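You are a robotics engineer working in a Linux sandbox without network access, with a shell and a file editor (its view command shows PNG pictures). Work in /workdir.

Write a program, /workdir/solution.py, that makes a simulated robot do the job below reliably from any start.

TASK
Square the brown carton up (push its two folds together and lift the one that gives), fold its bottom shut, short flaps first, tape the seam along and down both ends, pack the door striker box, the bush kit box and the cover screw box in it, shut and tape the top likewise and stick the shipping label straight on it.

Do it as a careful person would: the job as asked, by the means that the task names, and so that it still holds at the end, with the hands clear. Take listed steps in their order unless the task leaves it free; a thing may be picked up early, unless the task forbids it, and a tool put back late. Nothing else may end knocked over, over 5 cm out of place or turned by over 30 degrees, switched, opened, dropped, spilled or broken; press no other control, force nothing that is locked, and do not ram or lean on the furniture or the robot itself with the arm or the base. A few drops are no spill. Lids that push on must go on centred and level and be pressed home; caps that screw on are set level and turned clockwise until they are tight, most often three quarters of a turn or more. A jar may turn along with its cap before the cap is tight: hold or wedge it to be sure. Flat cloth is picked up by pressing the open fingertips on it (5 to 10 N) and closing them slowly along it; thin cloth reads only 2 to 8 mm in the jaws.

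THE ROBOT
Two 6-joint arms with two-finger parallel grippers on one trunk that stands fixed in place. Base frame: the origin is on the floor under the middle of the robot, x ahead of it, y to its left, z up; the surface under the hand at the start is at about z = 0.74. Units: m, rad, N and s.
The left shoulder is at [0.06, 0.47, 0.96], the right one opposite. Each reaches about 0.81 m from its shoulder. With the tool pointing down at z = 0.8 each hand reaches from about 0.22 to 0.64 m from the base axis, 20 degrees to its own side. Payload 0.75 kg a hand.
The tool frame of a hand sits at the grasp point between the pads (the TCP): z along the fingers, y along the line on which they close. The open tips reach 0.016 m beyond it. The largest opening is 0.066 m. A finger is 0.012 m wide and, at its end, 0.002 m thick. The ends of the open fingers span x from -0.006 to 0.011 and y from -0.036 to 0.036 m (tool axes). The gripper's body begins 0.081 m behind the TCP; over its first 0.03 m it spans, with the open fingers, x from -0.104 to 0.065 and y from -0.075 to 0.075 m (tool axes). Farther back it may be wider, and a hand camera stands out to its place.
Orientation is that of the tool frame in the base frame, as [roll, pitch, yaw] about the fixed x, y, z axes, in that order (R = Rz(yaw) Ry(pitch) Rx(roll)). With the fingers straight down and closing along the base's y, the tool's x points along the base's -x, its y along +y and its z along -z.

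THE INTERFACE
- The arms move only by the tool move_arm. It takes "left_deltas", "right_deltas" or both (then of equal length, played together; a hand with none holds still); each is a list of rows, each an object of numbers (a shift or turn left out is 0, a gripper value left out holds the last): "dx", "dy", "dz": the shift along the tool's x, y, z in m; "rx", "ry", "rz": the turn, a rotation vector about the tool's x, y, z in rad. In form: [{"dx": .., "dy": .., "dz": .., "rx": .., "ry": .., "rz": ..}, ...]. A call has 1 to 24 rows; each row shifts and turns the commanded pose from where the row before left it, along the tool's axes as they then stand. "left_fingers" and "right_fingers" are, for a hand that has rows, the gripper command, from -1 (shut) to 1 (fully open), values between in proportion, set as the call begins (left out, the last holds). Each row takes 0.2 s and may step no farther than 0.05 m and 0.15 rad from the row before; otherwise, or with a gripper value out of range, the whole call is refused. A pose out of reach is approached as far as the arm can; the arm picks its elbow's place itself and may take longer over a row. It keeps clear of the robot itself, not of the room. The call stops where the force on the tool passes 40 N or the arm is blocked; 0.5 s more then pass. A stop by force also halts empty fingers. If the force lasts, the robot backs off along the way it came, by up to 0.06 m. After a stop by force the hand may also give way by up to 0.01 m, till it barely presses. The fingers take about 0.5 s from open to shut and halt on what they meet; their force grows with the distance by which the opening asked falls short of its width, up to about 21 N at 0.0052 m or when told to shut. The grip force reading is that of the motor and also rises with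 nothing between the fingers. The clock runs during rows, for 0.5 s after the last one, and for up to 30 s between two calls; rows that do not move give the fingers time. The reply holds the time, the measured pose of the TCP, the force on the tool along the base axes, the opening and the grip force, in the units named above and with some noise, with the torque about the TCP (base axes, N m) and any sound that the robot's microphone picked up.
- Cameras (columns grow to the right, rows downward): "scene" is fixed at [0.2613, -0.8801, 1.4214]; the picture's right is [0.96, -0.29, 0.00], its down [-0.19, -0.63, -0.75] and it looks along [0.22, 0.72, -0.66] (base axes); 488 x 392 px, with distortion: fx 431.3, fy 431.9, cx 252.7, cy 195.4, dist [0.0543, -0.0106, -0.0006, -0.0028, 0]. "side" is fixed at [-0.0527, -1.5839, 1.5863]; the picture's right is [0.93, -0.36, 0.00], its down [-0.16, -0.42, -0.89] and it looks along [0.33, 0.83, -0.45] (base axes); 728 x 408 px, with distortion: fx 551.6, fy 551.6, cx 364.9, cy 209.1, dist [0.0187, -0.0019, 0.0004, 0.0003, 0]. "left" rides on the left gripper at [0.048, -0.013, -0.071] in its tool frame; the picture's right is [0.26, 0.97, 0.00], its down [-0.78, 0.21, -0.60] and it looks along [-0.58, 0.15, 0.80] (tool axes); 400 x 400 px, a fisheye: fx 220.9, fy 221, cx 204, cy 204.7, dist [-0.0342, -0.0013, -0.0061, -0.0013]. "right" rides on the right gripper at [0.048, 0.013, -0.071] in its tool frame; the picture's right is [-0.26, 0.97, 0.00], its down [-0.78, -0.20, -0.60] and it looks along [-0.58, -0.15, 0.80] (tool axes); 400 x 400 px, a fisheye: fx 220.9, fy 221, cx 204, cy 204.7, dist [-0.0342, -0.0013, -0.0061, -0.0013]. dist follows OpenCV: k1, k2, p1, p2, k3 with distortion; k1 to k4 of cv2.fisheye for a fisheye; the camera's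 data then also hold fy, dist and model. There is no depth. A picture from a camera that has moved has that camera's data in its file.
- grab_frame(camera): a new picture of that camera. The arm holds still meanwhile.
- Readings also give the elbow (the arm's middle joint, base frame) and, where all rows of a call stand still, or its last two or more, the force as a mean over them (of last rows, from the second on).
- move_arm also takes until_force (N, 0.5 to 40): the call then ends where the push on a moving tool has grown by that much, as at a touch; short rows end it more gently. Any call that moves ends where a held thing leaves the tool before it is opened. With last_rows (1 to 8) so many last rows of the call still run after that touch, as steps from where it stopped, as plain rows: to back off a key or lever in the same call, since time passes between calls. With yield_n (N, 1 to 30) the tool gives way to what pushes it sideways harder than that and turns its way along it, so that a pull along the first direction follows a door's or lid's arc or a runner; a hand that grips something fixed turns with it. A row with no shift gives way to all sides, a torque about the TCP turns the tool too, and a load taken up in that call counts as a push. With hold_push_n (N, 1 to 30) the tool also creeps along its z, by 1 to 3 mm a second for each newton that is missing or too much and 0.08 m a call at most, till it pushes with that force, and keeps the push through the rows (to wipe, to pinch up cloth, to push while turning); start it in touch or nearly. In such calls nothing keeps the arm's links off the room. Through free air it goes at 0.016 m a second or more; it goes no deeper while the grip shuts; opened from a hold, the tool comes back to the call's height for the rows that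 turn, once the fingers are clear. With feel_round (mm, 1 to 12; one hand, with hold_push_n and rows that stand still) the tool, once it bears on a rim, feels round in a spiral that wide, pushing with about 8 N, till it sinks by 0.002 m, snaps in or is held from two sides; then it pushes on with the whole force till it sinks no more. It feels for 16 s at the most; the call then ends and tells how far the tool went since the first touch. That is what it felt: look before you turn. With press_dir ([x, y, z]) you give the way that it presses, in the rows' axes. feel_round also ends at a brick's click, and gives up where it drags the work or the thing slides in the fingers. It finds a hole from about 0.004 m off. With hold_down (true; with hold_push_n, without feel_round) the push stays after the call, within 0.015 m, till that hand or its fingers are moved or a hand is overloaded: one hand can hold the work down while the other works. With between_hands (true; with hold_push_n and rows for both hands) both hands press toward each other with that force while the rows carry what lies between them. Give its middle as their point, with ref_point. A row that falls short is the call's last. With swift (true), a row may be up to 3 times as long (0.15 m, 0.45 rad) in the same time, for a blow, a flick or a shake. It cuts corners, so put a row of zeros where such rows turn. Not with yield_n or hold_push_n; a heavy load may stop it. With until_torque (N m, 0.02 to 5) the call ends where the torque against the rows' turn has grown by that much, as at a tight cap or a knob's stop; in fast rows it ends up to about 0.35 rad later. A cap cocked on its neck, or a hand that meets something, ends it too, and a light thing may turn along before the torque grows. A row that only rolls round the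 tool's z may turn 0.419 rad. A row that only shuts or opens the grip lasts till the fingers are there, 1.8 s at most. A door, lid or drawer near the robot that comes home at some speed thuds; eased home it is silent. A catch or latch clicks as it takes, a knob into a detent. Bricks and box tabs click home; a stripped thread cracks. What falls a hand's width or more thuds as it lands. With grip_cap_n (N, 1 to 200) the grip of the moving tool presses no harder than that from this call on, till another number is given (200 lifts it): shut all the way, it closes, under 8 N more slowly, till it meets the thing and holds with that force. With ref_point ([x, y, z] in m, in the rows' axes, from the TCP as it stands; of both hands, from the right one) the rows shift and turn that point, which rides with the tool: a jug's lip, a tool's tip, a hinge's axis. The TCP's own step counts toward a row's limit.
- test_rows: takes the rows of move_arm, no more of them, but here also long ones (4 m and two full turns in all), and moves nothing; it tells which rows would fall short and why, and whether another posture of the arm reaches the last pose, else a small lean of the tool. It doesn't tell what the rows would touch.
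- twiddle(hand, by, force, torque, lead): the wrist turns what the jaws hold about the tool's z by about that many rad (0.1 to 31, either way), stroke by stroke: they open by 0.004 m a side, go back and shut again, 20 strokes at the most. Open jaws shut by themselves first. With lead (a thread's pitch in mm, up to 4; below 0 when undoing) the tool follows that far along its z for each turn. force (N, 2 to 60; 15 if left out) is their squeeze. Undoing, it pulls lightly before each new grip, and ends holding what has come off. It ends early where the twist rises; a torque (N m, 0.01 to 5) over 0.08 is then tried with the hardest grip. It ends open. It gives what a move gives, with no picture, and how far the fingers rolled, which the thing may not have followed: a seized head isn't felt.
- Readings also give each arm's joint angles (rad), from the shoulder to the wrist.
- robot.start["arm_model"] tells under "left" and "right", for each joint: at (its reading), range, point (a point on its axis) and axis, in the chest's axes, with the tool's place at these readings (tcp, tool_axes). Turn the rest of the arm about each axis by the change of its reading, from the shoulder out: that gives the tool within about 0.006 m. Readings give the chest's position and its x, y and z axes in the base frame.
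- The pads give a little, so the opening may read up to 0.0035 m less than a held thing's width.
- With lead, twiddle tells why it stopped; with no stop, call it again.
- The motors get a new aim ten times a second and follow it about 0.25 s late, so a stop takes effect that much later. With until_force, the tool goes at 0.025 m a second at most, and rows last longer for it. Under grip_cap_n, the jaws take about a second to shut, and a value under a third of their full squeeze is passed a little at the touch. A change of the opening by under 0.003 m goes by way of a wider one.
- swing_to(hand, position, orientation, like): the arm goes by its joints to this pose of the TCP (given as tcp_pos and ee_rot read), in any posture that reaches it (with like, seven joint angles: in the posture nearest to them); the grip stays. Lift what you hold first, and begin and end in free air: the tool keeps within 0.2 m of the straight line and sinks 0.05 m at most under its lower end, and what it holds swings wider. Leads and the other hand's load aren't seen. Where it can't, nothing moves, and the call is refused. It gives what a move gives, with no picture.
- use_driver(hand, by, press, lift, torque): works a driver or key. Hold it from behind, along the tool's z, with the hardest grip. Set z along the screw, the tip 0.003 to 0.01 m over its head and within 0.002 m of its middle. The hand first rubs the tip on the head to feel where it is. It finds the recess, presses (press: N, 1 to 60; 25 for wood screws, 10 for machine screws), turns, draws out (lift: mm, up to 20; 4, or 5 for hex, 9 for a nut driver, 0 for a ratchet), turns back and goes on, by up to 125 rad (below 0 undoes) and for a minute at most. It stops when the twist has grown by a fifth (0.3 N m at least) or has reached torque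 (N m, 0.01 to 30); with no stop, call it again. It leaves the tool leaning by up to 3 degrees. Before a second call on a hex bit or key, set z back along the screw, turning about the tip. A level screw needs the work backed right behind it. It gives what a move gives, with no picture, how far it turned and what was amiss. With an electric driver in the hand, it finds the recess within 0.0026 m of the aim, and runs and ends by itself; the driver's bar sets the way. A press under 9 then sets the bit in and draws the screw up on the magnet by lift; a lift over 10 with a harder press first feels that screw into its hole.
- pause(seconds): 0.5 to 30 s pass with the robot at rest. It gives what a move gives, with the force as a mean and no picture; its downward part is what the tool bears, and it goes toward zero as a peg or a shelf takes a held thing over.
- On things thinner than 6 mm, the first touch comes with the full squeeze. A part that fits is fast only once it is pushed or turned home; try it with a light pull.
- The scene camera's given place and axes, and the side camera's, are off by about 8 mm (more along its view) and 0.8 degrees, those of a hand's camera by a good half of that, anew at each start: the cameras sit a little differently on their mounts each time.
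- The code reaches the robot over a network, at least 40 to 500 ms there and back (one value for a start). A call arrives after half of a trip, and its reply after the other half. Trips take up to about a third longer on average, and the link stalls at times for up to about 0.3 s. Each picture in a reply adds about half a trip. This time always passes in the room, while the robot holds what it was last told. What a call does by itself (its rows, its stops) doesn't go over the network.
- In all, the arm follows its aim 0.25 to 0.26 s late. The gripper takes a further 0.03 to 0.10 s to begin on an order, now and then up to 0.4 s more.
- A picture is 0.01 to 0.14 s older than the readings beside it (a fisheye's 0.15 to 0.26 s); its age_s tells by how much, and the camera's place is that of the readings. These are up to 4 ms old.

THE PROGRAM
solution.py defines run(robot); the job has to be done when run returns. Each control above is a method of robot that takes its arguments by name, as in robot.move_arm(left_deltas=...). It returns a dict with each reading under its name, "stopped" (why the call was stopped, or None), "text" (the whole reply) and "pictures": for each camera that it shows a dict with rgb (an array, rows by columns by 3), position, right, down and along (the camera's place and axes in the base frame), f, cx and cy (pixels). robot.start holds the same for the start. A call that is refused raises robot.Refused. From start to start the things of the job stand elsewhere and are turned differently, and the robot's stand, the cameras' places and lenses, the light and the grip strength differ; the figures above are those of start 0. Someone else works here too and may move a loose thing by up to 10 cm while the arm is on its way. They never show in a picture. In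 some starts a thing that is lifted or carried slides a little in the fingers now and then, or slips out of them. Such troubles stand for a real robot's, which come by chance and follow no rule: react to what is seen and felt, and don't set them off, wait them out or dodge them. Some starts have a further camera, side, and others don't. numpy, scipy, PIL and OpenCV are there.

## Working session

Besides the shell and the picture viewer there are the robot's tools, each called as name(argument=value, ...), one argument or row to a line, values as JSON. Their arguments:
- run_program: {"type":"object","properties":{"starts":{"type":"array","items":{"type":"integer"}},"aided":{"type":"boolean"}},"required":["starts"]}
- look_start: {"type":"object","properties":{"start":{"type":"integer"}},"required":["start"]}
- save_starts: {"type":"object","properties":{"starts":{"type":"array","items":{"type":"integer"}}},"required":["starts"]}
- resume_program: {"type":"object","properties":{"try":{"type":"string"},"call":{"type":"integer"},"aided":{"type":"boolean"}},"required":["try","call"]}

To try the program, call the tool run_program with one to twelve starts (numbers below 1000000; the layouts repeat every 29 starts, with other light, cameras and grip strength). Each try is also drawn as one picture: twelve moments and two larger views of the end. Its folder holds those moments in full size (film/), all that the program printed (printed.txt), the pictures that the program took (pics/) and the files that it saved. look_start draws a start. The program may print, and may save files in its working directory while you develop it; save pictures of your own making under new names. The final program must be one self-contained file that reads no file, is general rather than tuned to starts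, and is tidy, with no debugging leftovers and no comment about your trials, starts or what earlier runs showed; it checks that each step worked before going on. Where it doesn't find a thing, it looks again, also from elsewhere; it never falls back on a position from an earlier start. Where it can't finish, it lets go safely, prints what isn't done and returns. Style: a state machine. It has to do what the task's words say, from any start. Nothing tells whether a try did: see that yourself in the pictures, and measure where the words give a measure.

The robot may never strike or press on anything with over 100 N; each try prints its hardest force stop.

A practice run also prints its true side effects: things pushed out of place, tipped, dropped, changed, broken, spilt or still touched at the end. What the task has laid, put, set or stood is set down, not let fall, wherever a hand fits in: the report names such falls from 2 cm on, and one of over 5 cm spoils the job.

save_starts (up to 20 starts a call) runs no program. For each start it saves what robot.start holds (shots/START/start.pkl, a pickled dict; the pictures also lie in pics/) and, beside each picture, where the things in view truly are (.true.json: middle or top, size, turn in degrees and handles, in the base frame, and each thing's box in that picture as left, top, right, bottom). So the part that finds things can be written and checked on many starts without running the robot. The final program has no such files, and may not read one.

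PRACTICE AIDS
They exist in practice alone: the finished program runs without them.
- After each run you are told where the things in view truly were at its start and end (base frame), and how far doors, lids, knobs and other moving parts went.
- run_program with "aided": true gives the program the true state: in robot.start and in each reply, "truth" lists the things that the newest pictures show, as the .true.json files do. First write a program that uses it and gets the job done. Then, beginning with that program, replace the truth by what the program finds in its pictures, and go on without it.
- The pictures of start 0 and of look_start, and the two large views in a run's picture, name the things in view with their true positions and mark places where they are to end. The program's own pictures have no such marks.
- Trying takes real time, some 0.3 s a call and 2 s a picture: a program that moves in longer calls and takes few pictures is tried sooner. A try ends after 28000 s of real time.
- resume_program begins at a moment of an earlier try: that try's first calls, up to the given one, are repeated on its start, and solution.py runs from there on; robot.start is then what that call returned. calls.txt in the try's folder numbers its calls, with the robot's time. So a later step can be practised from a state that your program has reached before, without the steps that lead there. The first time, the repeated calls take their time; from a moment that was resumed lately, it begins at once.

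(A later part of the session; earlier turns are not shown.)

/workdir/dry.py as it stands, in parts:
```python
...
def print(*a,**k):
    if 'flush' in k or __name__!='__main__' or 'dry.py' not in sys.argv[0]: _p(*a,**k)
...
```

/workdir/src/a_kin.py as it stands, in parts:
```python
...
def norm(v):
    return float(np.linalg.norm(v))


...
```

```bash
cd /workdir && grep -n "take_gun" runs/083_start44/out.txt; awk '/^\[/{k=$1} {print}' runs/083_start44/out.txt | tail -52 | cut -c1-150 | head -40
```

```text
36:[13] take_gun #251 t473 r609
64:[19] take_gun #309 t562 r777
90:[25] take_gun #357 t629 r910
116:[31] take_gun #403 t695 r1038
146:[39] take_gun #454 t754 r1152
  #407 measure tape gun True (540,-542) 77 err (5,9)0.6
   in hand 0.88 [-1.8  0.2 -1.   0.3  1.5  0.7]
   grasp   (-91,-428,-147)  F(-5,5,-1) g21.7 
  #415 L577 r(468,-543,851)e(72,-47,-41)F(5,-2,-4)g21.7 right hand out of reach, approached as far as the arm can: row 8 (row 8: the arm can't take th
   in hand 0.59 [ 2.1 -0.8  0.2  1.7  1.4  0. ]
   up      (96,-364,-18) true(152,-381,-50) rot(-1,21,1) F(-8,8,-1) g21.7 
[32] tape_near_end #419 t714 r1073
   roll    (124,-320,15) true(179,-335,-16) rot(-2,20,1) F(9,-9,-8) g21.7 
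   roll    (124,-319,18) true(180,-334,-12) rot(-2,21,1) F(7,-6,-7) g21.7 
   roll    (126,-315,22) true(184,-329,-7) rot(-1,21,1) F(10,-9,-7) g21.7 
   roll    (126,-311,23) true(183,-325,-5) rot(-1,20,1) F(3,-3,-8) g21.7 
   roll    (128,-309,27) true(187,-323,-2) rot(-2,21,1) F(7,-7,-8) g21.7 
tape_near_end: the tape does not take on the carton
   at Trouble [('tape_near_end', 597)]
  #435 T yaw-56 tilt90 bbf=90.2 fbf=90.3 ftf=1.3 in[0.375,-0.104,0.911] lbf=90 lw=88.2 rbf=90
[33] trouble #435
[34] recover #435 t726 r1099
[35] lay_gun_down #435 t726 r1099
  #436 L649 r(591,-397,1079)e(209,-107,-172)F(-11,3,-1)g21.7 right hand out of reach, approached as far as the arm can: row 4 (row 4: joint 2 at its e
   in hand 0.65 [ 1.5 -0.5  0.8  1.   2.9  0.1]
  #439 L653 r(466,-546,852)e(294,40,-36)F(-8,2,0)g22.0 stopped in row 4 (right hand): the force on the tool passed its limit at 40 N (the readings are
lay_gun_down: a move was stopped: stopped in row 4 (right hand): the force on the tool passed its limit at 40 N (the readings are from after the stop)
   at Trouble [('lay_gun_down', 653), ('go', -1061)]
  #445 T yaw-56 tilt90 bbf=90.2 fbf=90.3 ftf=1.2 in[0.375,-0.105,0.911] lbf=90 lw=88.2 rbf=90
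[36] trouble #445
[37] recover #445 t734 r1118
[38] lay_gun_down #445 t734 r1118
   in hand 0.62 [ 0.3 -3.4  0.   0.3  0.   2.5]
  #454 measure tape gun True (541,-541) 74 err (4,9)0.4
[39] take_gun #454 t754 r1152
  #459 measure tape gun True (541,-541) 74 err (4,9)0.5
   in hand 0.87 [ 1.1  0.1  2.  -0.6  0.2 -0.4]
   grasp   (-92,-423,-149)  F(-4,8,2) g21.7 
   in hand 0.96 [ 1.2 -0.6  1.6 -0.1 -0.8  0.8]
   up      (-5,-188,-47) true(-5,-193,-42) rot(2,1,-1) F(-4,2,-3) g21.7 
[40] tape_near_end #470 t780 r1191
   roll    (-1,-123,-45) true(0,-128,-41) rot(1,1,0) F(4,-5,-7) g21.7 
   roll    (-1,-114,-43) true(0,-128,-38) rot(1,1,0) F(4,-4,-10) g21.7 
   roll    (-3,-108,-42) true(-3,-127,-37) rot(1,1,-1) F(4,-3,-7) g21.7 
   roll    (-3,-105,-42) true(-2,-128,-37) rot(1,1,0) F(4,-4,-6) g21.7  rip
```

```bash
cd /workdir && grep -n "out of reach\|short" runs/083_*/out.txt runs/077_*/out.txt | cut -c1-330 | head -20; sed -n 413,418p runs/083_start44/calls.txt | cut -c1-400; cat src/d_room.py
```

```text
runs/083_start13/out.txt:24:[10] fold_short_flaps #174 t294 r381
runs/083_start13/out.txt:82:[24] fold_short_flaps #428 t709 r975
runs/083_start30/out.txt:23:[10] fold_short_flaps #176 t294 r388
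runs/083_start30/out.txt:90:[28] fold_short_flaps #464 t733 r1009
runs/083_start34/out.txt:23:[10] fold_short_flaps #191 t331 r419
runs/083_start34/out.txt:79:[24] fold_short_flaps #435 t741 r1008
runs/083_start36/out.txt:25:[11] fold_short_flaps #191 t316 r413
runs/083_start36/out.txt:142:[41] fold_short_flaps #628 t947 r1337
runs/083_start38/out.txt:19:[8] fold_short_flaps #150 t258 r339
runs/083_start38/out.txt:103:[28] fold_short_flaps #451 t742 r1072
runs/083_start44/out.txt:25:[11] fold_short_flaps #196 t374 r474
runs/083_start44/out.txt:120:  #415 L577 r(468,-543,851)e(72,-47,-41)F(5,-2,-4)g21.7 right hand out of reach, approached as far as the arm can: row 8 (row 8: the arm can't take that pose from this posture; short by 0.004 m and 0.052 rad)
runs/083_start44/out.txt:135:  #436 L649 r(591,-397,1079)e(209,-107,-172)F(-11,3,-1)g21.7 right hand out of reach, approached as far as the arm can: row 4 (row 4: joint 2 at its end (1 is at the shoulder); short by 0.014 m and 0.0 rad)
runs/083_start45/out.txt:31:[14] fold_short_flaps #242 t451 r572
runs/083_start45/out.txt:123:[37] fold_short_flaps #583 t1037 r1445
runs/083_start46/out.txt:25:[11] fold_short_flaps #195 t354 r482
runs/083_start46/out.txt:110:[31] fold_short_flaps #506 t850 r1252
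runs/083_start49/out.txt:21:[9] fold_short_flaps #163 t282 r382
runs/083_start49/out.txt:78:[23] fold_short_flaps #419 t728 r1050
runs/083_start51/out.txt:43:[17] fold_short_flaps #257 t376 r514
413 705.3 s pause
414 705.5 s grab_frame
415 708.3 s move_arm
416 712.9 s move_arm
417 714.1 s pause
418 714.3 s grab_frame


# ---------------------------------------------------------------- keeping clear

PALM = np.array([(-0.002, y, -0.084, 0.022) for y in (-0.056, -0.028, 0, 0.028, 0.056)] + [
    (-0.013, 0, -0.113, 0.03), (-0.095, 0, -0.114, 0.032), (0.05, 0, -0.079, 0.024), (0, 0, -0.15, 0.036)])
FINGER = np.array([(0.0025, 0.002, 0.008, 0.008), (0.003, 0.008, -0.015, 0.014), (0.003, 0.016, -0.045, 0.024)])


def balls(frame, shape):
    """A shape, given as rows of (x, y, z, radius), moved into a frame."""
    return np.c_[frame(shape[:, :3]), shape[:, 3]]


def rod(a, b, radius, count):
    return np.c_[np.linspace(a, b, count), np.full(count, radius)]


def arm_shape(arm, q, gap=OPEN, held=np.zeros((0, 4))):
    elbow, wrist, _, tool = arm.chain(q + arm.zeros)
    finger = FINGER + (0, gap / 2, 0, 0)
    hand = balls(tool, np.vstack([PALM, finger, finger * (1, -1, 1, 1), held]))
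    return balls(arm.foot, np.vstack([rod(arm.shoulder, elbow, 0.05, 7), rod(elbow, wrist, 0.042, 8), hand]))


def between(a, b):
    """The clear distance between two shapes."""
    return float((np.linalg.norm(a[:, None, :3] - b[:, :3], axis=2) - a[:, None, 3] - b[:, 3]).min())


class Block:
    """An upright box: its frame lies in the middle of its underside."""

    def __init__(self, frame, size):
        self.frame, self.half = frame, np.array(size) / 2
        self.inward = (frame + Z * self.half[2]).inv

    def distance(self, shape):
        out = np.abs(self.inward(shape[:, :3])) - self.half
        return float((np.linalg.norm(np.maximum(out, 0), axis=1) + np.minimum(out.max(1), 0) - shape[:, 3]).min())

    def footprint(self):
        xs, ys = np.meshgrid(*(np.linspace(-h, h, int(h / 0.01) + 2) for h in self.half[:2]))
        return balls(self.frame, np.c_[xs.ravel(), ys.ravel(), np.tile((0.015, 0), (xs.size, 1))])


class Room(dict):
    """What is in the way: lists of blocks, by name."""

    def distance(self, shape, but=()):
        return min((b.distance(shape) for name, blocks in self.items() if name not in but for b in blocks), default=1.0)

    def space(self, block, but=()):
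        """How far a block that stands on the bench is from the things round it."""
        return self.distance(block.footprint(), ('bench', *but))


FURNITURE = {'bench': [Block(Pose((0.62, 0, 0)), (0.8, 3, BENCH))],
             'walls': [Block(Pose((-0.3, 0, 0)), (0.24, 3, 2)), Block(Pose((1.1, 0, 0)), (0.24, 3, 2))],
             'stand': [Block(Pose((-0.02, 0, 0.76)), (0.43, 1.24, 0.072))]
             + [Block(Pose((0.04, y, 0.83)), (0.2, 0.16, 0.15)) for y in (-0.47, 0.47)]}
UPPER, FORE, PAST_ELBOW, PAST_WRIST, TO_PALM = slice(0, 7), slice(7, 13), slice(7, None), slice(15, None), slice(7, 24)


class Mover(Body):
    """A body that finds its way past the things in the room and past itself."""

    def __init__(self, robot):
        super().__init__(robot)
        self.room, self.margin = Room(FURNITURE), 0.04
        self.dice = np.random.default_rng(0)
        self.rest = {hand: vec(-0.5, -0.65, 2.0, 0, 1.5, 0) for hand in self.hands.values()}

    def other(self, hand):
        return self.left if hand is self.right else self.right

    def shape(self, hand, q=None, gap=None):
        return arm_shape(hand, hand.goal if q is None else q, hand.gap if gap is None else gap, hand.held)

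    def clearance(self, hand, q, others=None, touching=(), gap=None):
        """How far an arm is from the room, itself and the shape `others`; its fingers may touch some things."""
        shape = self.shape(hand, q, gap)
        gaps = [self.room.distance(shape[PAST_ELBOW], touching), between(shape[PAST_WRIST], shape[UPPER]) + 0.02,
                between(shape[PAST_WRIST], shape[FORE]) + 0.045]
        gaps += [block.distance(shape[TO_PALM]) + 0.015 for name in touching for block in self.room.get(name, [])]
        return min(gaps + ([] if others is None else [between(shape, others)]))

    def entry(self, hand, poses, touching=(), gap=None, least=0.003):
        """The best posture in which to begin a path, and its cost: infinite if the path cannot be followed."""
        best = None, np.inf
        for start in hand.solutions(poses[0]) if max(map(hand.stretch, poses)) < 1.02 else []:
            track, lean = hand.rehearse(start, poses, hand.bears_at) or (None, 0)
            if track is not None:
                room = min(self.clearance(hand, q, None, touching, gap) for q in [*track[::2], track[-1]])
                cost = 0.1 * np.abs(start - hand.goal).sum() + 0.2 * np.abs(np.diff(track, axis=0)).sum() + 30 * lean \
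                    + 200 * max(0, 0.015 - room) + 3 * max(0, 0.3 - np.abs(track[:, 4]).min())
                if room > least and cost < best[1]:
                    best = start, cost
        return best

    def route(self, hand, goal, others):
        """Postures that lead to the goal through free air, or None."""
        ends = [(q, self.clearance(hand, q, others) - 0.002) for q in (hand.goal, goal)]

        def free(q):
            need = min(self.margin, *(room + 0.02 * np.abs(q - end)[:5].max() for end, room in ends))
            return self.clearance(hand, q, others) > need

        for attempt in range(400 if ends[1][1] > -0.02 and between(self.shape(hand, goal), others) > 0.005 else 0):
            wild = min(attempt / 60, 1)
            shares = np.sort(self.dice.uniform(-0.3, 1.3, min(attempt, 1 + attempt % 2))).clip(0, 1)
            vias = [hand.goal + (goal - hand.goal) * s - np.eye(6)[1] * self.dice.uniform(0.1, 0.3 + wild)
                    + self.dice.normal(size=6) * vec(0.5, 0, 0.4, 0.5, 0.5, 0.5) * wild for s in shares]
            way = [hand.goal, *(np.clip(q, JOINT_MIN + 0.1, JOINT_MAX - 0.1) for q in vias), goal]
            if all(map(free, way[1:-1])) and all(map(free, self.dice.permutation(self.steps(hand, way, 0.5)))):
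                return way
        return None

    def steps(self, hand, way, pace=1.0):
        """A way by the joints, cut into steps of a row each."""
        found = []
        for a, b in zip(way, way[1:]):
            poses = [hand.read_pose(q) for q in np.linspace(a, b, 7)]
            need = max(max(d / 0.045, turn / 0.14) for d, turn in (p.apart(o) for p, o in zip(poses, poses[1:])))
            found += list(np.linspace(a, b, int(max(6 * need, np.abs(b - a).max() / 0.2) / pace) + 2)[1:])
        return found

    def swing(self, hand, q, splits=2):
        hand.trim = np.zeros(6)
        before = hand.goal, hand.trail
        pose = hand.command(q)
        try:
            reply = self.robot.swing_to(hand=hand.side, position=pose.p.tolist(), like=np.insert(q, 2, 0).tolist(),
                                        orientation=Rotation.from_matrix(pose.R).as_euler('xyz').tolist())
        except self.robot.Refused:
            hand.goal, hand.trail = before
            if splits:
                return self.swing(hand, (hand.goal + q) / 2, splits - 1) and self.swing(hand, q, splits - 1)
            return self.play({hand: [(step,) for step in self.steps(hand, [hand.goal, q], 0.5)]})
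        hand.told = pose
        self.take(reply, [hand])
        return not reply['stopped']

    def run_way(self, hand, way):
        bends = np.array(way)[:, 4]
        if (bends > 0.3).all() or (bends < -0.3).all():
            hand.trim = np.zeros(6)
            went = self.play({hand: [(step,) for step in self.steps(hand, way, 0.6 if len(hand.held) else 1)]})
        else:
            went = all(self.swing(hand, q) for q in way[1:])
        if not went or np.abs(hand.q - way[-1]).max() > 0.25:
            hand.goal = hand.q.copy()
            raise Trouble(f'the {hand.side} arm was stopped on its way')

    def travel(self, goals):
        """Brings hands to postures through free air; a hand that is in the way goes to rest."""
        goals, rested = dict(goals), False
        while goals:
            for hand in list(goals):
                way = self.route(hand, goals[hand], self.shape(self.other(hand)))
                if way:
                    if np.abs(goals.pop(hand) - hand.goal).max() > 1e-3:
                        self.run_way(hand, way)
                    break
            else:
                other = self.other(hand)
                way = None if rested or other.busy else self.route(other, self.rest[other], self.shape(hand))
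                if not way:
                    raise Trouble(f'the {hand.side} arm finds no free way')
                self.run_way(other, way)
                rested = True

    def entries(self, paths, touching=()):
        goals = {hand: self.entry(hand, poses, touching, least=-0.02)[0] for hand, poses in paths.items()}
        if any(q is None for q in goals.values()):
            raise Trouble('the work is out of reach')
        return goals

    def enter(self, paths, touching=(), gaps=None):
        """Brings hands to where their paths begin, in postures from which they can follow them.
        An idle hand that is near the other's path goes to rest."""
        if gaps:
            self.grip(gaps)
        goals = self.entries(paths, touching)
        for hand, poses in paths.items():
            other, postures = self.other(hand), (hand.solve(pose, goals[hand]) for pose in poses)
            if other not in paths and not other.busy \
                    and any(q is not None and between(self.shape(hand, q), self.shape(other)) < 0.025 for q in postures):
                goals = {other: self.rest[other], **goals}
        self.travel(goals)
```

```bash
cd /workdir && sed -n 130,249p src/a_kin.py
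```

```text
# ---------------------------------------------------------------- arms

UPPER_ARM, ELBOW_SET, FOREARM, HAND = 0.30585, 0.19596, 0.3, 0.1998
TIP, OPEN = vec(0, 0, 0.016), 0.066
JOINT_MIN = vec(-3.0, -1.77, 0.42, -3.0, -1.78, -3.0)
JOINT_MAX = vec(3.0, 1.17, 3.05, 3.0, 2.15, 3.0)
GIVE = vec(10, 2.4, 2.4, 9, 8, 9) * 1e-3            # rad that a joint yields per N m
STICTION = vec(3.7, 11, 7.5, 3, 2, 4.5) * 1e-3      # rad that a moving joint trails by
LENS = {LEFT: Pose((0.048, -0.0128, -0.0705), rot([-0.5438, -0.4187, 1.2638])),
        RIGHT: Pose((0.048, 0.0128, -0.0705), rot([-0.4482, -0.5825, 1.7582]))}


class Arm:
    """Kinematics of one arm. `errors` holds 6 joint zeros, the shift (3) and lean (2) of its
    foot and the shift (3) and lean (2) of its camera; with them, poses are true ones."""

    def __init__(self, side):
        self.side = side
        self.sign = 1.0 if side == RIGHT else -1.0
        self.shoulder = vec(0.06, -0.47 * self.sign, 0.96)
        self.stride = np.full(6, 0.3)
        self.set_errors(np.zeros(16))

    def set_errors(self, e):
        self.errors = e.copy()
        self.zeros = e[:6].copy()
        self.foot = put(self.shoulder, self.shoulder + e[6:9], rx(e[9]) @ ry(e[10]))
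        self.lens = Pose(LENS[self.side].p + e[11:14], rx(e[14]) @ ry(e[15]) @ LENS[self.side].R)

    def chain(self, q):
        """Elbow, wrist, the six joint axes and the tool, as the motors reckon them."""
        base = rz(self.sign * q[0])
        elbow = self.shoulder + base @ ry(q[1] + ELBOW_SET)[:, 2] * UPPER_ARM
        fore = base @ ry(q[1] + q[2]) @ rz(self.sign * q[3])
        wrist = elbow + fore[:, 2] * FOREARM
        R = fore @ ry(q[4]) @ rz(self.sign * q[5])
        s = self.sign
        joints = np.array([s * Z, base[:, 1], base[:, 1], s * fore[:, 2], fore[:, 1], s * R[:, 2]])
        return elbow, wrist, joints, Pose(wrist + R[:, 2] * HAND, R)

    def read_pose(self, q):
        return self.chain(q)[3]

    def true_pose(self, q):
        return self.foot @ self.read_pose(q + self.zeros)

    def jacobian(self, q, point=(0, 0, 0)):
        elbow, wrist, joints, tool = self.chain(q)
        pivots = np.array([self.shoulder, self.shoulder, elbow, wrist, wrist, wrist])
        return np.vstack([np.cross(joints, tool(point) - pivots).T, joints.T])

    def postures(self, pose):
        """Both wrist postures for a pose as the motors reckon it."""
        d = pose.p - pose.R[:, 2] * HAND - self.shoulder
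        c = (d @ d - UPPER_ARM ** 2 - FOREARM ** 2) / (2 * UPPER_ARM * FOREARM)
        if abs(c) > 1:
            return []
        bend, heading = np.arccos(c), np.arctan2(d[1], d[0])
        lean = np.arctan2(np.hypot(d[0], d[1]), d[2]) - np.arctan2(FOREARM * np.sin(bend), UPPER_ARM + FOREARM * c)
        M, s = (rz(heading) @ ry(lean + bend)).T @ pose.R, self.sign
        return [vec(s * heading, lean - ELBOW_SET, bend + ELBOW_SET, s * np.arctan2(k * M[1, 2], k * M[0, 2]),
                    k * np.arccos(np.clip(M[2, 2], -1, 1)), s * np.arctan2(k * M[2, 1], -k * M[2, 0]))
                for k in (1, -1)]

    def solutions(self, pose):
        """Joint readings that give a true pose, clear of the joints' ends and of full stretch."""
        found = [q - self.zeros for q in self.postures(self.foot.inv @ pose)]
        return [q for q in found if (q > JOINT_MIN).all() and (q < JOINT_MAX).all()]

    def stretch(self, pose):
        """The share of the arm's length that a pose takes."""
        return norm(pose(-Z * HAND) - self.foot(self.shoulder)) / (UPPER_ARM + FOREARM)

    def heading(self, point):
        """The direction from the shoulder to a point, in degrees."""
        return np.arctan2(*(point - self.shoulder)[1::-1]) / DEG

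    def solve(self, pose, near=vec(0, 0, 1.5, 0, 1.5, 0)):
        return min(self.solutions(pose), key=lambda q: np.abs(q - near).sum(), default=None)

    def follow(self, pose, last, point):
        """The joints one step on from `last`. Where they cannot give the whole pose, the tool's `point`
        keeps its place and the tool leans."""
        q = self.solve(pose, last)
        if q is not None and (np.abs(q - last) < self.stride).all():
            return q
        if self.stretch(pose) > 1.06:
            return None

        def miss(q):
            at = self.true_pose(q)
            return np.r_[(at(point) - pose(point)) * 100, rotvec(at.R.T @ pose.R), (q - last) * 0.1]

        last = np.clip(last, JOINT_MIN + 1e-6, JOINT_MAX - 1e-6)
        bounds = np.maximum(JOINT_MIN, last - self.stride), np.minimum(JOINT_MAX, last + self.stride)
        fit = least_squares(miss, last, bounds=bounds, max_nfev=30)
        return fit.x if norm(fit.fun[:3]) < 0.2 and norm(fit.fun[3:6]) < 0.3 else None

    def rehearse(self, start, poses, point=TIP):
        """The joints along a path that is begun in the posture `start` and how far the tool leans, or None."""
        track, lean = [start], 0.0
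        for a, b in zip(poses, poses[1:]):
            far, turn = a.apart(b)
            count = int(max(far / 0.025, turn / 0.12)) + 1
            for k in range(count):
                pose = a.toward(b, (k + 1) / count)
                track.append(self.follow(pose, track[-1], point))
                if track[-1] is None:
                    return None
                lean = max(lean, self.true_pose(track[-1]).apart(pose)[1])
        return np.array(track), lean

    def sag(self, q, load):
        """How far the joints yield to the arm's weight and to a load (kg, its middle in tool axes)."""
        torque = -9.8 * (0.9 * self.jacobian(q, (0, 0, -0.11))[2] + load[0] * self.jacobian(q, load[1])[2])
        forearm = 1.33 * np.sin(q[1] + q[2])
        return GIVE * (torque + vec(0, forearm + 3.97 * np.sin(q[1] + ELBOW_SET), forearm, 0, 0, 0))
```

```bash
cd /workdir && grep -n "def tape_contrast" -A32 src/f_see.py; cat src/c_cam.py; cat tapes.py; cat dry.py
```

```text
226:def tape_contrast(views, top):
227-    """For spots along the seam and down both ends, how much their colour differs from the card on either side."""
228-    spots = [(vec(0, y, 0), Z) for y in np.linspace(-0.1, 0.1, 21)]
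229-    spots += [(vec(0, s * (HALF_LONG + CARD), z), s * Y) for s in (-1, 1) for z in (-0.013, -0.024, -0.035)]
230-    across, found = np.outer((-0.04, -0.033, -0.014, -0.008, 0.008, 0.014, 0.033, 0.04), X), []
231-    logs = [np.log(cv2.GaussianBlur(view.rgb.astype(np.float32), (0, 0), 1) + 5) for view in views]
232-    for spot, normal in spots:
233-        points, contrasts = top(spot + across), []
234-        for view, log in zip(views, logs):
235-            if view.shows(points).all() and unit(view.pose.p - top(spot)) @ top.R @ normal > 0.3:
236-                colours = view.sample(log, points[None])[0]
237-                hues = colours[:, ::2] - colours[:, 1:2]
238-                contrasts.append(min(norm(hues[2:6].mean(0) - side.mean(0)) for side in (hues[:2], hues[6:])))
239-        found.append(max(contrasts, default=np.nan))
240-    return np.array(found)
241-
242-
243-def gun_in_hand(view, grip):
244-    """The gun's frame in the hand that took the view, or None if it is not there."""
245-    def slipped(v):
246-        return grip.inv @ put(grip.p, grip.p + v[:3], rot(v[3:]))
247-
248-    view.cover, hand = view.cover[:0], view.hand.true_pose(view.q)
249-    fit = Fit([view], 'red', lambda v: gun_faces(hand @ slipped(v)), np.zeros(6), [0.004] * 3 + [0.1] * 3, (40, 24, 12, 6, 3, 3))
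250-    print('   in hand', round(fit.share, 2), (fit.values * ([1e3] * 3 + [1 / DEG] * 3)).round(1))  # DEV
251-    return slipped(fit.values) if fit.share > 0.45 else None
252-
253-
254-ARM_SPREAD = vec(10, 10, 10, 40, 40, 40, 6, 6, 4, 8, 8, 4, 4, 4, 8, 8) * 1e-3
255-
256-
257-def calibrate(views, place, reaches):
258-    """Fits the errors of the arms that took the views, and the place of the flat carton that they show."""


# ---------------------------------------------------------------- cameras

class View:
    """A picture, with its lens and the place it was taken from."""

    def __init__(self, picture, hand=None, robot_shape=np.zeros((0, 4))):
        self.rgb = np.ascontiguousarray(picture['rgb'])
        self.f = vec(picture['f'], picture.get('fy', picture['f']))
        self.c = vec(picture['cx'], picture['cy'])
        self.k = np.array(picture.get('dist', np.zeros(5)), float)
        self.fisheye = picture.get('model') == 'fisheye'
        self.hand, self.q, self.gap = hand, hand and hand.q.copy(), hand and hand.gap
        self.pose = Pose(picture['position'], axes(picture['along'], x=picture['right']))
        self.place()
        self.cover = balls(self.pose.inv, robot_shape)
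        self.cover = self.cover[np.linalg.norm(self.cover[:, :3], axis=1) > self.cover[:, 3] + 0.005]

    def place(self):
        if self.hand:
            self.pose = self.hand.true_pose(self.q) @ self.hand.lens

    def stretch(self, angle):
        t, k = np.minimum(angle, 1.35) ** 2, self.k
        return 1 + t * (k[0] + t * (k[1] + t * (k[2] + t * k[3])))

    def distort(self, xy):
        k, x, y = self.k, xy[..., 0], xy[..., 1]
        r = np.minimum(x * x + y * y, 2)
        g = 1 + r * (k[0] + r * (k[1] + r * k[4]))
        return np.stack([x * g + 2 * k[2] * x * y + k[3] * (r + 2 * x * x),
                         y * g + k[2] * (r + 2 * y * y) + 2 * k[3] * x * y], -1)

    def project(self, points):
        p = self.pose.inv(points)
        if self.fisheye:
            r = np.hypot(p[..., 0], p[..., 1]) + 1e-12
            angle = np.arctan2(r, p[..., 2])
            return p[..., :2] * (angle * self.stretch(angle) / r)[..., None] * self.f + self.c
        return self.distort(p[..., :2] / np.maximum(p[..., 2:], 1e-3)) * self.f + self.c

    def rays(self, pixels):
        seen = (np.asarray(pixels, float) - self.c) / self.f
        if self.fisheye:
            angle = r = np.linalg.norm(seen, axis=-1, keepdims=True) + 1e-12
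            for _ in range(10):
                angle = r / self.stretch(angle)
            d = np.concatenate([seen * np.sin(angle) / r, np.cos(angle)], -1)
        else:
            xy = seen
            for _ in range(6):
                xy = xy + seen - self.distort(xy)
            d = np.concatenate([xy, np.ones_like(xy[..., :1])], -1)
        return d / np.linalg.norm(d, axis=-1, keepdims=True) @ self.pose.R.T

    def on_level(self, pixels, z):
        d = self.rays(pixels)
        return self.pose.p + d * (z - self.pose.p[2]) / d[..., 2:]

    def sample(self, image, points):
        uv = self.project(points).astype(np.float32)
        return cv2.remap(image, uv[..., 0], uv[..., 1], cv2.INTER_LINEAR)

    def shows(self, points):
        """Which of the points are in the picture, with no part of the robot before them."""
        pixels, p = self.project(points), self.pose.inv(points)
        inside = (pixels > 5).all(1) & (pixels < vec(*self.rgb.shape[1::-1]) - 6).all(1)
        depth = np.linalg.norm(p, axis=1, keepdims=True)
        nearest = np.clip(p / depth @ self.cover[:, :3].T, 0, depth)[..., None] * (p / depth)[:, None]
        free = np.linalg.norm(nearest - self.cover[:, :3], axis=2) > self.cover[:, 3] * 1.1
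        return inside & (p[:, 2] > 0.45 * depth[:, 0]) & free.all(1)
#!/usr/bin/env python3
# tapes.py RUN [state]: unrolled strips (near wall | top | far wall) from the pictures after taping
exec(open('/workdir/src/lab.py').read())
ims=[]
for d in sorted(glob.glob(f'/workdir/runs/{sys.argv[1]}_*')):
    V=[v for v in views(d.split('/')[-1]) if v.log['state'] in sys.argv[2:] or ['check_tape'].count(v.log['state'])]
    G=[]
    for v in V:
        if not G or v.n-G[-1][-1].n>15: G.append([])
        G[-1].append(v)
    for g in G:
        T={k:t for v in g for k,t in v.truth.items()}
        if 'brown carton inside' not in T: continue
        i=T['brown carton inside']; c=i.get('centre') or i.get('top'); up=c[2]>0.85; mid=BOTTOM_UP if up else UPRIGHT
        H=[v for v in g if v.hand]
        f=Fit(H,'brown',lambda v:carton_faces(on_bench(*v[:3])+Z*mid,v[3],np.full(4,np.pi/2),np.full(4,0 if up else np.pi/2)),[c[0],c[1],wrap((T['brown carton']['yaw']+90)*DEG,np.pi),np.pi/2],[.02,.02,.1,.1])
        top=on_bench(*f.values[:3])+Z*(mid+UPRIGHT); s,x=np.meshgrid(np.arange(-.2,.2,.001),np.arange(-.05,.05,.001)); over=np.maximum(np.abs(s)-OUTER_LONG,0)
        P=top(np.dstack([x,np.clip(s,-OUTER_LONG,OUTER_LONG),-over])); N=np.where((over>0)[...,None],np.sign(s)[...,None]*(top.R@Y),Z)
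        sc=[((v.pose.p-P)*N).sum(2)/np.linalg.norm(v.pose.p-P,axis=2)**2*v.shows(P.reshape(-1,3)).reshape(s.shape) for v in g]
        im=np.take_along_axis(np.array([v.sample(v.rgb,P) for v in g]),np.argmax(sc,0)[None,...,None],0)[0].copy()
        cv2.putText(im,d.split('start')[1]+' '+str(g[0].n),(2,12),0,.4,(255,255,255)); im[-1]=0; im[:,-1]=0; ims.append(im)
show(ims,3 if len(ims)>8 else 2)
# kinematic dry run of the whole job on layouts: python3 dry.py 0 1 2 ... (-v)
exec(open('/workdir/src/lab.py').read())
import traceback; V='-v' in sys.argv; sys.argv=[a for a in sys.argv if a!='-v']
class Fake:
    class Refused(Exception): pass
GUNFIX={0:(0.484,-0.57),5:(0.484,-0.55),17:(0.484,-0.42),19:(0.484,-0.46),23:(0.484,-0.5),27:(0.484,-0.616),15:(0.43,-0.555)}
class Dry(Job):
    def __init__(s,n):
        r=Fake(); seed=n; n%=29; r.start=pickle.load(open(f'/workdir/shots/{n}/start.pkl','rb')); super().__init__(r); s.n=n; s.notes=[]; s.rows=0; s.state=''
        T=TR[n]; P=lambda t,o=0: on_bench(*t['centre'][:2],(t['yaw']+o)*DEG); v=shot(n)
        s.true={k:P(T[k]) for k in BOXES}; s.true.update({FLAT_CARTON:P(T['brown carton']),'label':P(T['shipping label'],90),'leaflet':spot_leaflet(v) or on_bench(0.78,-0.2,0)})
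        s.true[GUN]=on_bench(*GUNFIX[n],10*DEG) if n in GUNFIX else spot_gun(v)
        for h in s.both: h.set_errors(np.random.default_rng(seed+1000*(h is s.left)).normal(size=16)*ARM_SPREAD*0.8)
    def warn(s,t):
        t=s.state[:12]+':'+t
        if t not in s.notes: s.notes.append(t)
    def tracks(s,paths,speed):
        tr=super().tracks(paths,speed)
        for h,p in paths.items():
            p=p[-1] if isinstance(p,list) else p; lean=h.true_pose(tr[h][-1][0]).apart(p)[1]/DEG
            if lean>6: s.warn('%s lean%d'%(h.side[0],lean//3*3))
        return tr
    def play(s,tracks,grips=None,**o):
        s.heard='snap' if s.state=='cut_tape' else 'rip'
        for h,g in (grips or {}).items(): h.gap=g if g>0 else s.expect
        n=len(next(iter(tracks.values()))); s.rows+=n+3
        for i in range(n):
            for h,t in tracks.items(): h.command(*t[i]); h.q=h.goal.copy()
            if i%2==0:
                for h in tracks:
                    sh=s.shape(h)[PAST_ELBOW]
                    for k in ('stand','walls','label','leaflet',GUN):
                        if not(k==GUN and 'gun' in s.state or k=='label' and 'label' in s.state) and any(b.distance(sh)<-0.002 for b in s.room.get(k,[])): s.warn(h.side[0]+' hits '+k+(str(h.at.p.round(2))+str(np.argmin([min(b.distance(x[None]) for b in s.room[k]) for x in sh])) if V else ''))
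                if between(s.shape(s.left),s.shape(s.right))<-0.005: s.warn('arms'+(str([h.q.round(1) for h in s.both]) if V else ''))
        return True
    def swing(s,h,q,splits=2): h.command(q); h.q=q.copy(); s.rows+=12; return True
    def wait(s,t): s.rows+=t*5
    def settle(s,*h): pass
    def snap(s,*h): pass
    def say(s,*h): pass
    def see_gun(s): return GUN_GRIP.inv
    def lies_inside(s,n): return True
    def take_flap(s,h): s.grip({h:.003})
    def clamp_along(s,p,e,*g):
        if 'label' in s.state: s.notes.append('shift'+str(e.p[:2].round(2)))
        super().clamp_along(p,e,*g)
    def picture(s,c): s.rows+=4; s.pics+=1; return types.SimpleNamespace()
    pics=0; expect=0
    def search(s,name,spot,first=()): s.note(name,s.true[name])
    def measure(s,name,views): s.expect=s.sizes[name][1] if name in BOXES else 0.02 if name==GUN else 0; return True
    def measure_carton(s,v,l): s.expect=0; return True
    def learn_arms(s):
        global calibrate
        calibrate=lambda v,p,r:(types.SimpleNamespace(shares=np.ones(9)),p); super().learn_arms()
    def pick(s,h,name,g):
        if s.state=='make_room':
            s.notes.append('park-'+h.side[0]+name[0])
            if sum(n[:4]=='park' for n in s.notes)>7: raise Exception('endless parking')
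        return super().pick(h,name,g)
    def push(s,name,plans):
        p=next(plans,(None,None)); s.expect=0
        if p[0]: d,a=p[1].apart(s.places[name]); s.notes.append('push-%s-%s(%d,%d)'%(name[0],''.join(h.side[0] for h in p[0]),d*1e3,a/DEG))
        if len(s.notes)>14: raise Exception('endless')
        return super().push(name,iter([p]))
    def step(s,state):
        s.state=state.__name__
        return None if s.state==os.environ.get('STOP') else state()
Fit=lambda v,c,b,g,s:types.SimpleNamespace(share=1,counts=0,values=np.array(g,float)); fit_place=lambda v,c,f,p:(types.SimpleNamespace(share=1),p); Fake.T={}; _p=print
def print(*a,**k):
    if 'flush' in k or __name__!='__main__' or 'dry.py' not in sys.argv[0]: _p(*a,**k)
tape_contrast=lambda v,t:np.ones(9); mounting=lambda v,p:None; right_way_round=lambda v,p:p
def one(n):
    t=time.time(); j=Dry(n); e='OK'
    try: j.run()
    except Exception as x: e='FAIL %s %r %s'%(j.state,x,[l.line[:70] for l in traceback.extract_tb(x.__traceback__) if 'i_job' in l.filename][-1:])
    return '%d %s %s t%d p%d cpu%d'%(n,e,', '.join(j.notes),j.rows/5,j.pics,time.time()-t)
if __name__=='__main__':
    from multiprocessing import Pool
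    for l in Pool(2).imap(one,[int(a) for a in sys.argv[1:]] or range(29)): print(l,flush=True)
```

```bash
cd /workdir && export OMP_NUM_THREADS=1 OPENBLAS_NUM_THREADS=1; ls runs/083_start44 | head -5; cat > moved.py <<'E'
#!/usr/bin/env python3
# moved.py RUN: first jump of each thing's true place (state, call)
import pickle,numpy as np,glob,sys
for d in sorted(glob.glob('/workdir/runs/%s_*'%sys.argv[1])):
    L=pickle.load(open(d+'/log.pkl','rb')); P={}; done=set(); o=[]
    for e in L:
        for t in e['truth'] or []:
            n=t['name']
            if n in done or not(n.endswith('box') or n in('brown carton','red tape gun','label feeder')): continue
            p=np.array(t['centre'])
            if n in P and np.linalg.norm(p-P[n])>.015: done.add(n); o.append('%s:%s#%d:%d'%(n.split()[0],e['state'][:9],e['n'],1e3*np.linalg.norm(p-P[n])))
            P[n]=p
    print(d.split('start')[1],*o)
E
chmod +x moved.py; ./moved.py 083
```

```text
calls.txt
ck01.pkl
ck02.pkl
ck03.pkl
ck04.pkl
13 door:make_room#84:190 bush:make_room#95:60 brown:make_room#120:15 red:take_gun#236:94 cover:pack#387:98
30 cover:make_room#89:24 door:make_room#103:240 brown:make_room#122:33 bush:make_room#122:257 red:take_gun#239:88
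34 door:make_room#94:132 bush:make_room#109:213 brown:make_room#131:38 red:take_gun#254:94 cover:pack#410:204
36 bush:make_room#85:190 door:make_room#99:91 cover:make_room#124:258 brown:square_up#145:91 red:take_gun#260:148
38 bush:make_room#94:233 brown:set_at_st#131:170 red:take_gun#213:94 door:pack#374:279 cover:pack#428:220
44 door:make_room#91:280 cover:make_room#105:218 bush:make_room#121:226 brown:square_up#150:38 red:take_gun#263:101
45 cover:make_room#91:44 door:make_room#106:290 bush:make_room#122:237 brown:make_room#142:49 red:take_gun#306:32
46 bush:make_room#88:89 brown:make_room#112:40 cover:make_room#112:98 red:take_gun#264:191 door:pack#425:439
49 bush:make_room#87:193 brown:make_room#110:97 door:make_room#110:46 red:take_gun#231:156 cover:pack#394:323
51 door:make_room#118:204 cover:make_room#133:212 bush:make_room#143:79 brown:set_at_st#238:189 red:take_gun#323:100
55 door:make_room#88:58 cover:make_room#102:116 bush:make_room#111:43
56 door:make_room#87:256 bush:make_room#102:310 brown:make_room#123:36
```

```bash
cd /workdir && cut -c1-130 runs/083_start56/out.txt | sed -n 1,34p; cut -c1-130 runs/083_start55/out.txt | sed -n 1,22p
```

```text
[1] survey #0 t0 r0
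  learnt (3,3)-0.2 (4,6,2,-2,-46,-16,-2,-1,0,2,-6,-4,3,2,0,-5) (-1,4,-3,8,-3,-13,2,1,-1,3,-3,1,2,-4,-2,1)
  #57 measure tape gun True (487,-612) 10 err (3,4)0.0
  #60 measure label True (507,20) 17 err (3,-1)0.4
  #63 measure door striker box True (335,-12) 75 err (2,3)-0.2
  #66 measure bush kit box True (613,-117) 70 err (3,3)-0.4
  #69 measure cover screw box True (536,180) 19 err (5,-1)0.2
[2] make_room #69 t116 r150
  #73 measure door striker box True (338,-13) 75 err (5,2)0.1
[3] make_room #83 t142 r179
  #87 measure bush kit box True (612,-117) 70 err (2,3)0.4
[4] make_room #96 t167 r214
  #102 measure bush kit box True (360,58) -19 err (4,0)0.5
[5] make_room #111 t195 r253
  #126 measure flat carton True (450,-248) -108 err (3,3)0.5
[6] make_room #126 t223 r291
  #140 measure flat carton True (450,-247) -107 err (4,4)-0.1
[7] make_room #140 t246 r317
  #154 measure flat carton True (448,-249) -106 err (4,3)-0.5
[8] make_room #154 t270 r343
  #166 measure flat carton True (447,-248) -106 err (4,3)-0.0
[9] make_room #166 t291 r368
  #180 measure flat carton True (447,-248) -106 err (4,3)-0.0
[10] make_room #180 t314 r394
  #194 measure flat carton True (447,-248) -106 err (4,3)-0.1
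[11] make_room #194 t337 r420
  #208 measure flat carton True (443,-247) -105 err (4,3)-0.5
[12] make_room #208 t360 r445
  #222 measure flat carton True (443,-247) -105 err (4,3)-0.6
[13] make_room #222 t383 r469
  #236 measure flat carton True (443,-247) -104 err (4,3)-0.5
[14] make_room #236 t406 r493
  #250 measure flat carton True (442,-247) -104 err (4,3)0.0
[15] make_room #250 t429 r519
[1] survey #0 t0 r0
  learnt (-3,0)0.0 (-10,-1,-9,40,26,40,2,4,-1,-5,8,-4,2,5,2,-7) (-6,1,-9,35,17,11,-2,-3,-3,2,0,-2,-1,-3,-5,-7)
  #58 measure tape gun True (483,-514) 10 err (-1,2)-0.2
  #61 measure label True (585,130) -0 err (-3,0)-0.2
  #64 measure door striker box True (309,192) 99 err (-2,0)0.6
  #67 measure bush kit box True (509,97) 93 err (-2,-1)0.8
  #70 measure cover screw box True (435,116) -161 err (-2,0)-0.1
[2] make_room #70 t127 r168
  #74 measure door striker box True (308,192) 98 err (-3,0)0.2
[3] make_room #84 t152 r200
  #88 measure cover screw box True (428,114) -160 err (-9,-2)0.5
[4] make_room #99 t174 r227
  #102 measure bush kit box True (509,97) 93 err (-2,-1)0.9
  #111 measure bush kit box True (504,55) 98 err (-3,0)0.7
[5] make_room #111 t191 r247
  #114 measure bush kit box True (504,55) 98 err (-3,0)0.7
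make_room: the bush kit box cannot be put aside
   at Trouble [('make_room', 124)]
  #120 T yaw-95 tilt0 in[0.394,-0.108,0.818] lw=2 rw=2
[6] trouble #120
[7] recover #120 t197 r257
  #131 measure flat carton True (435,-111) -95 err (-3,0)-0.0
```

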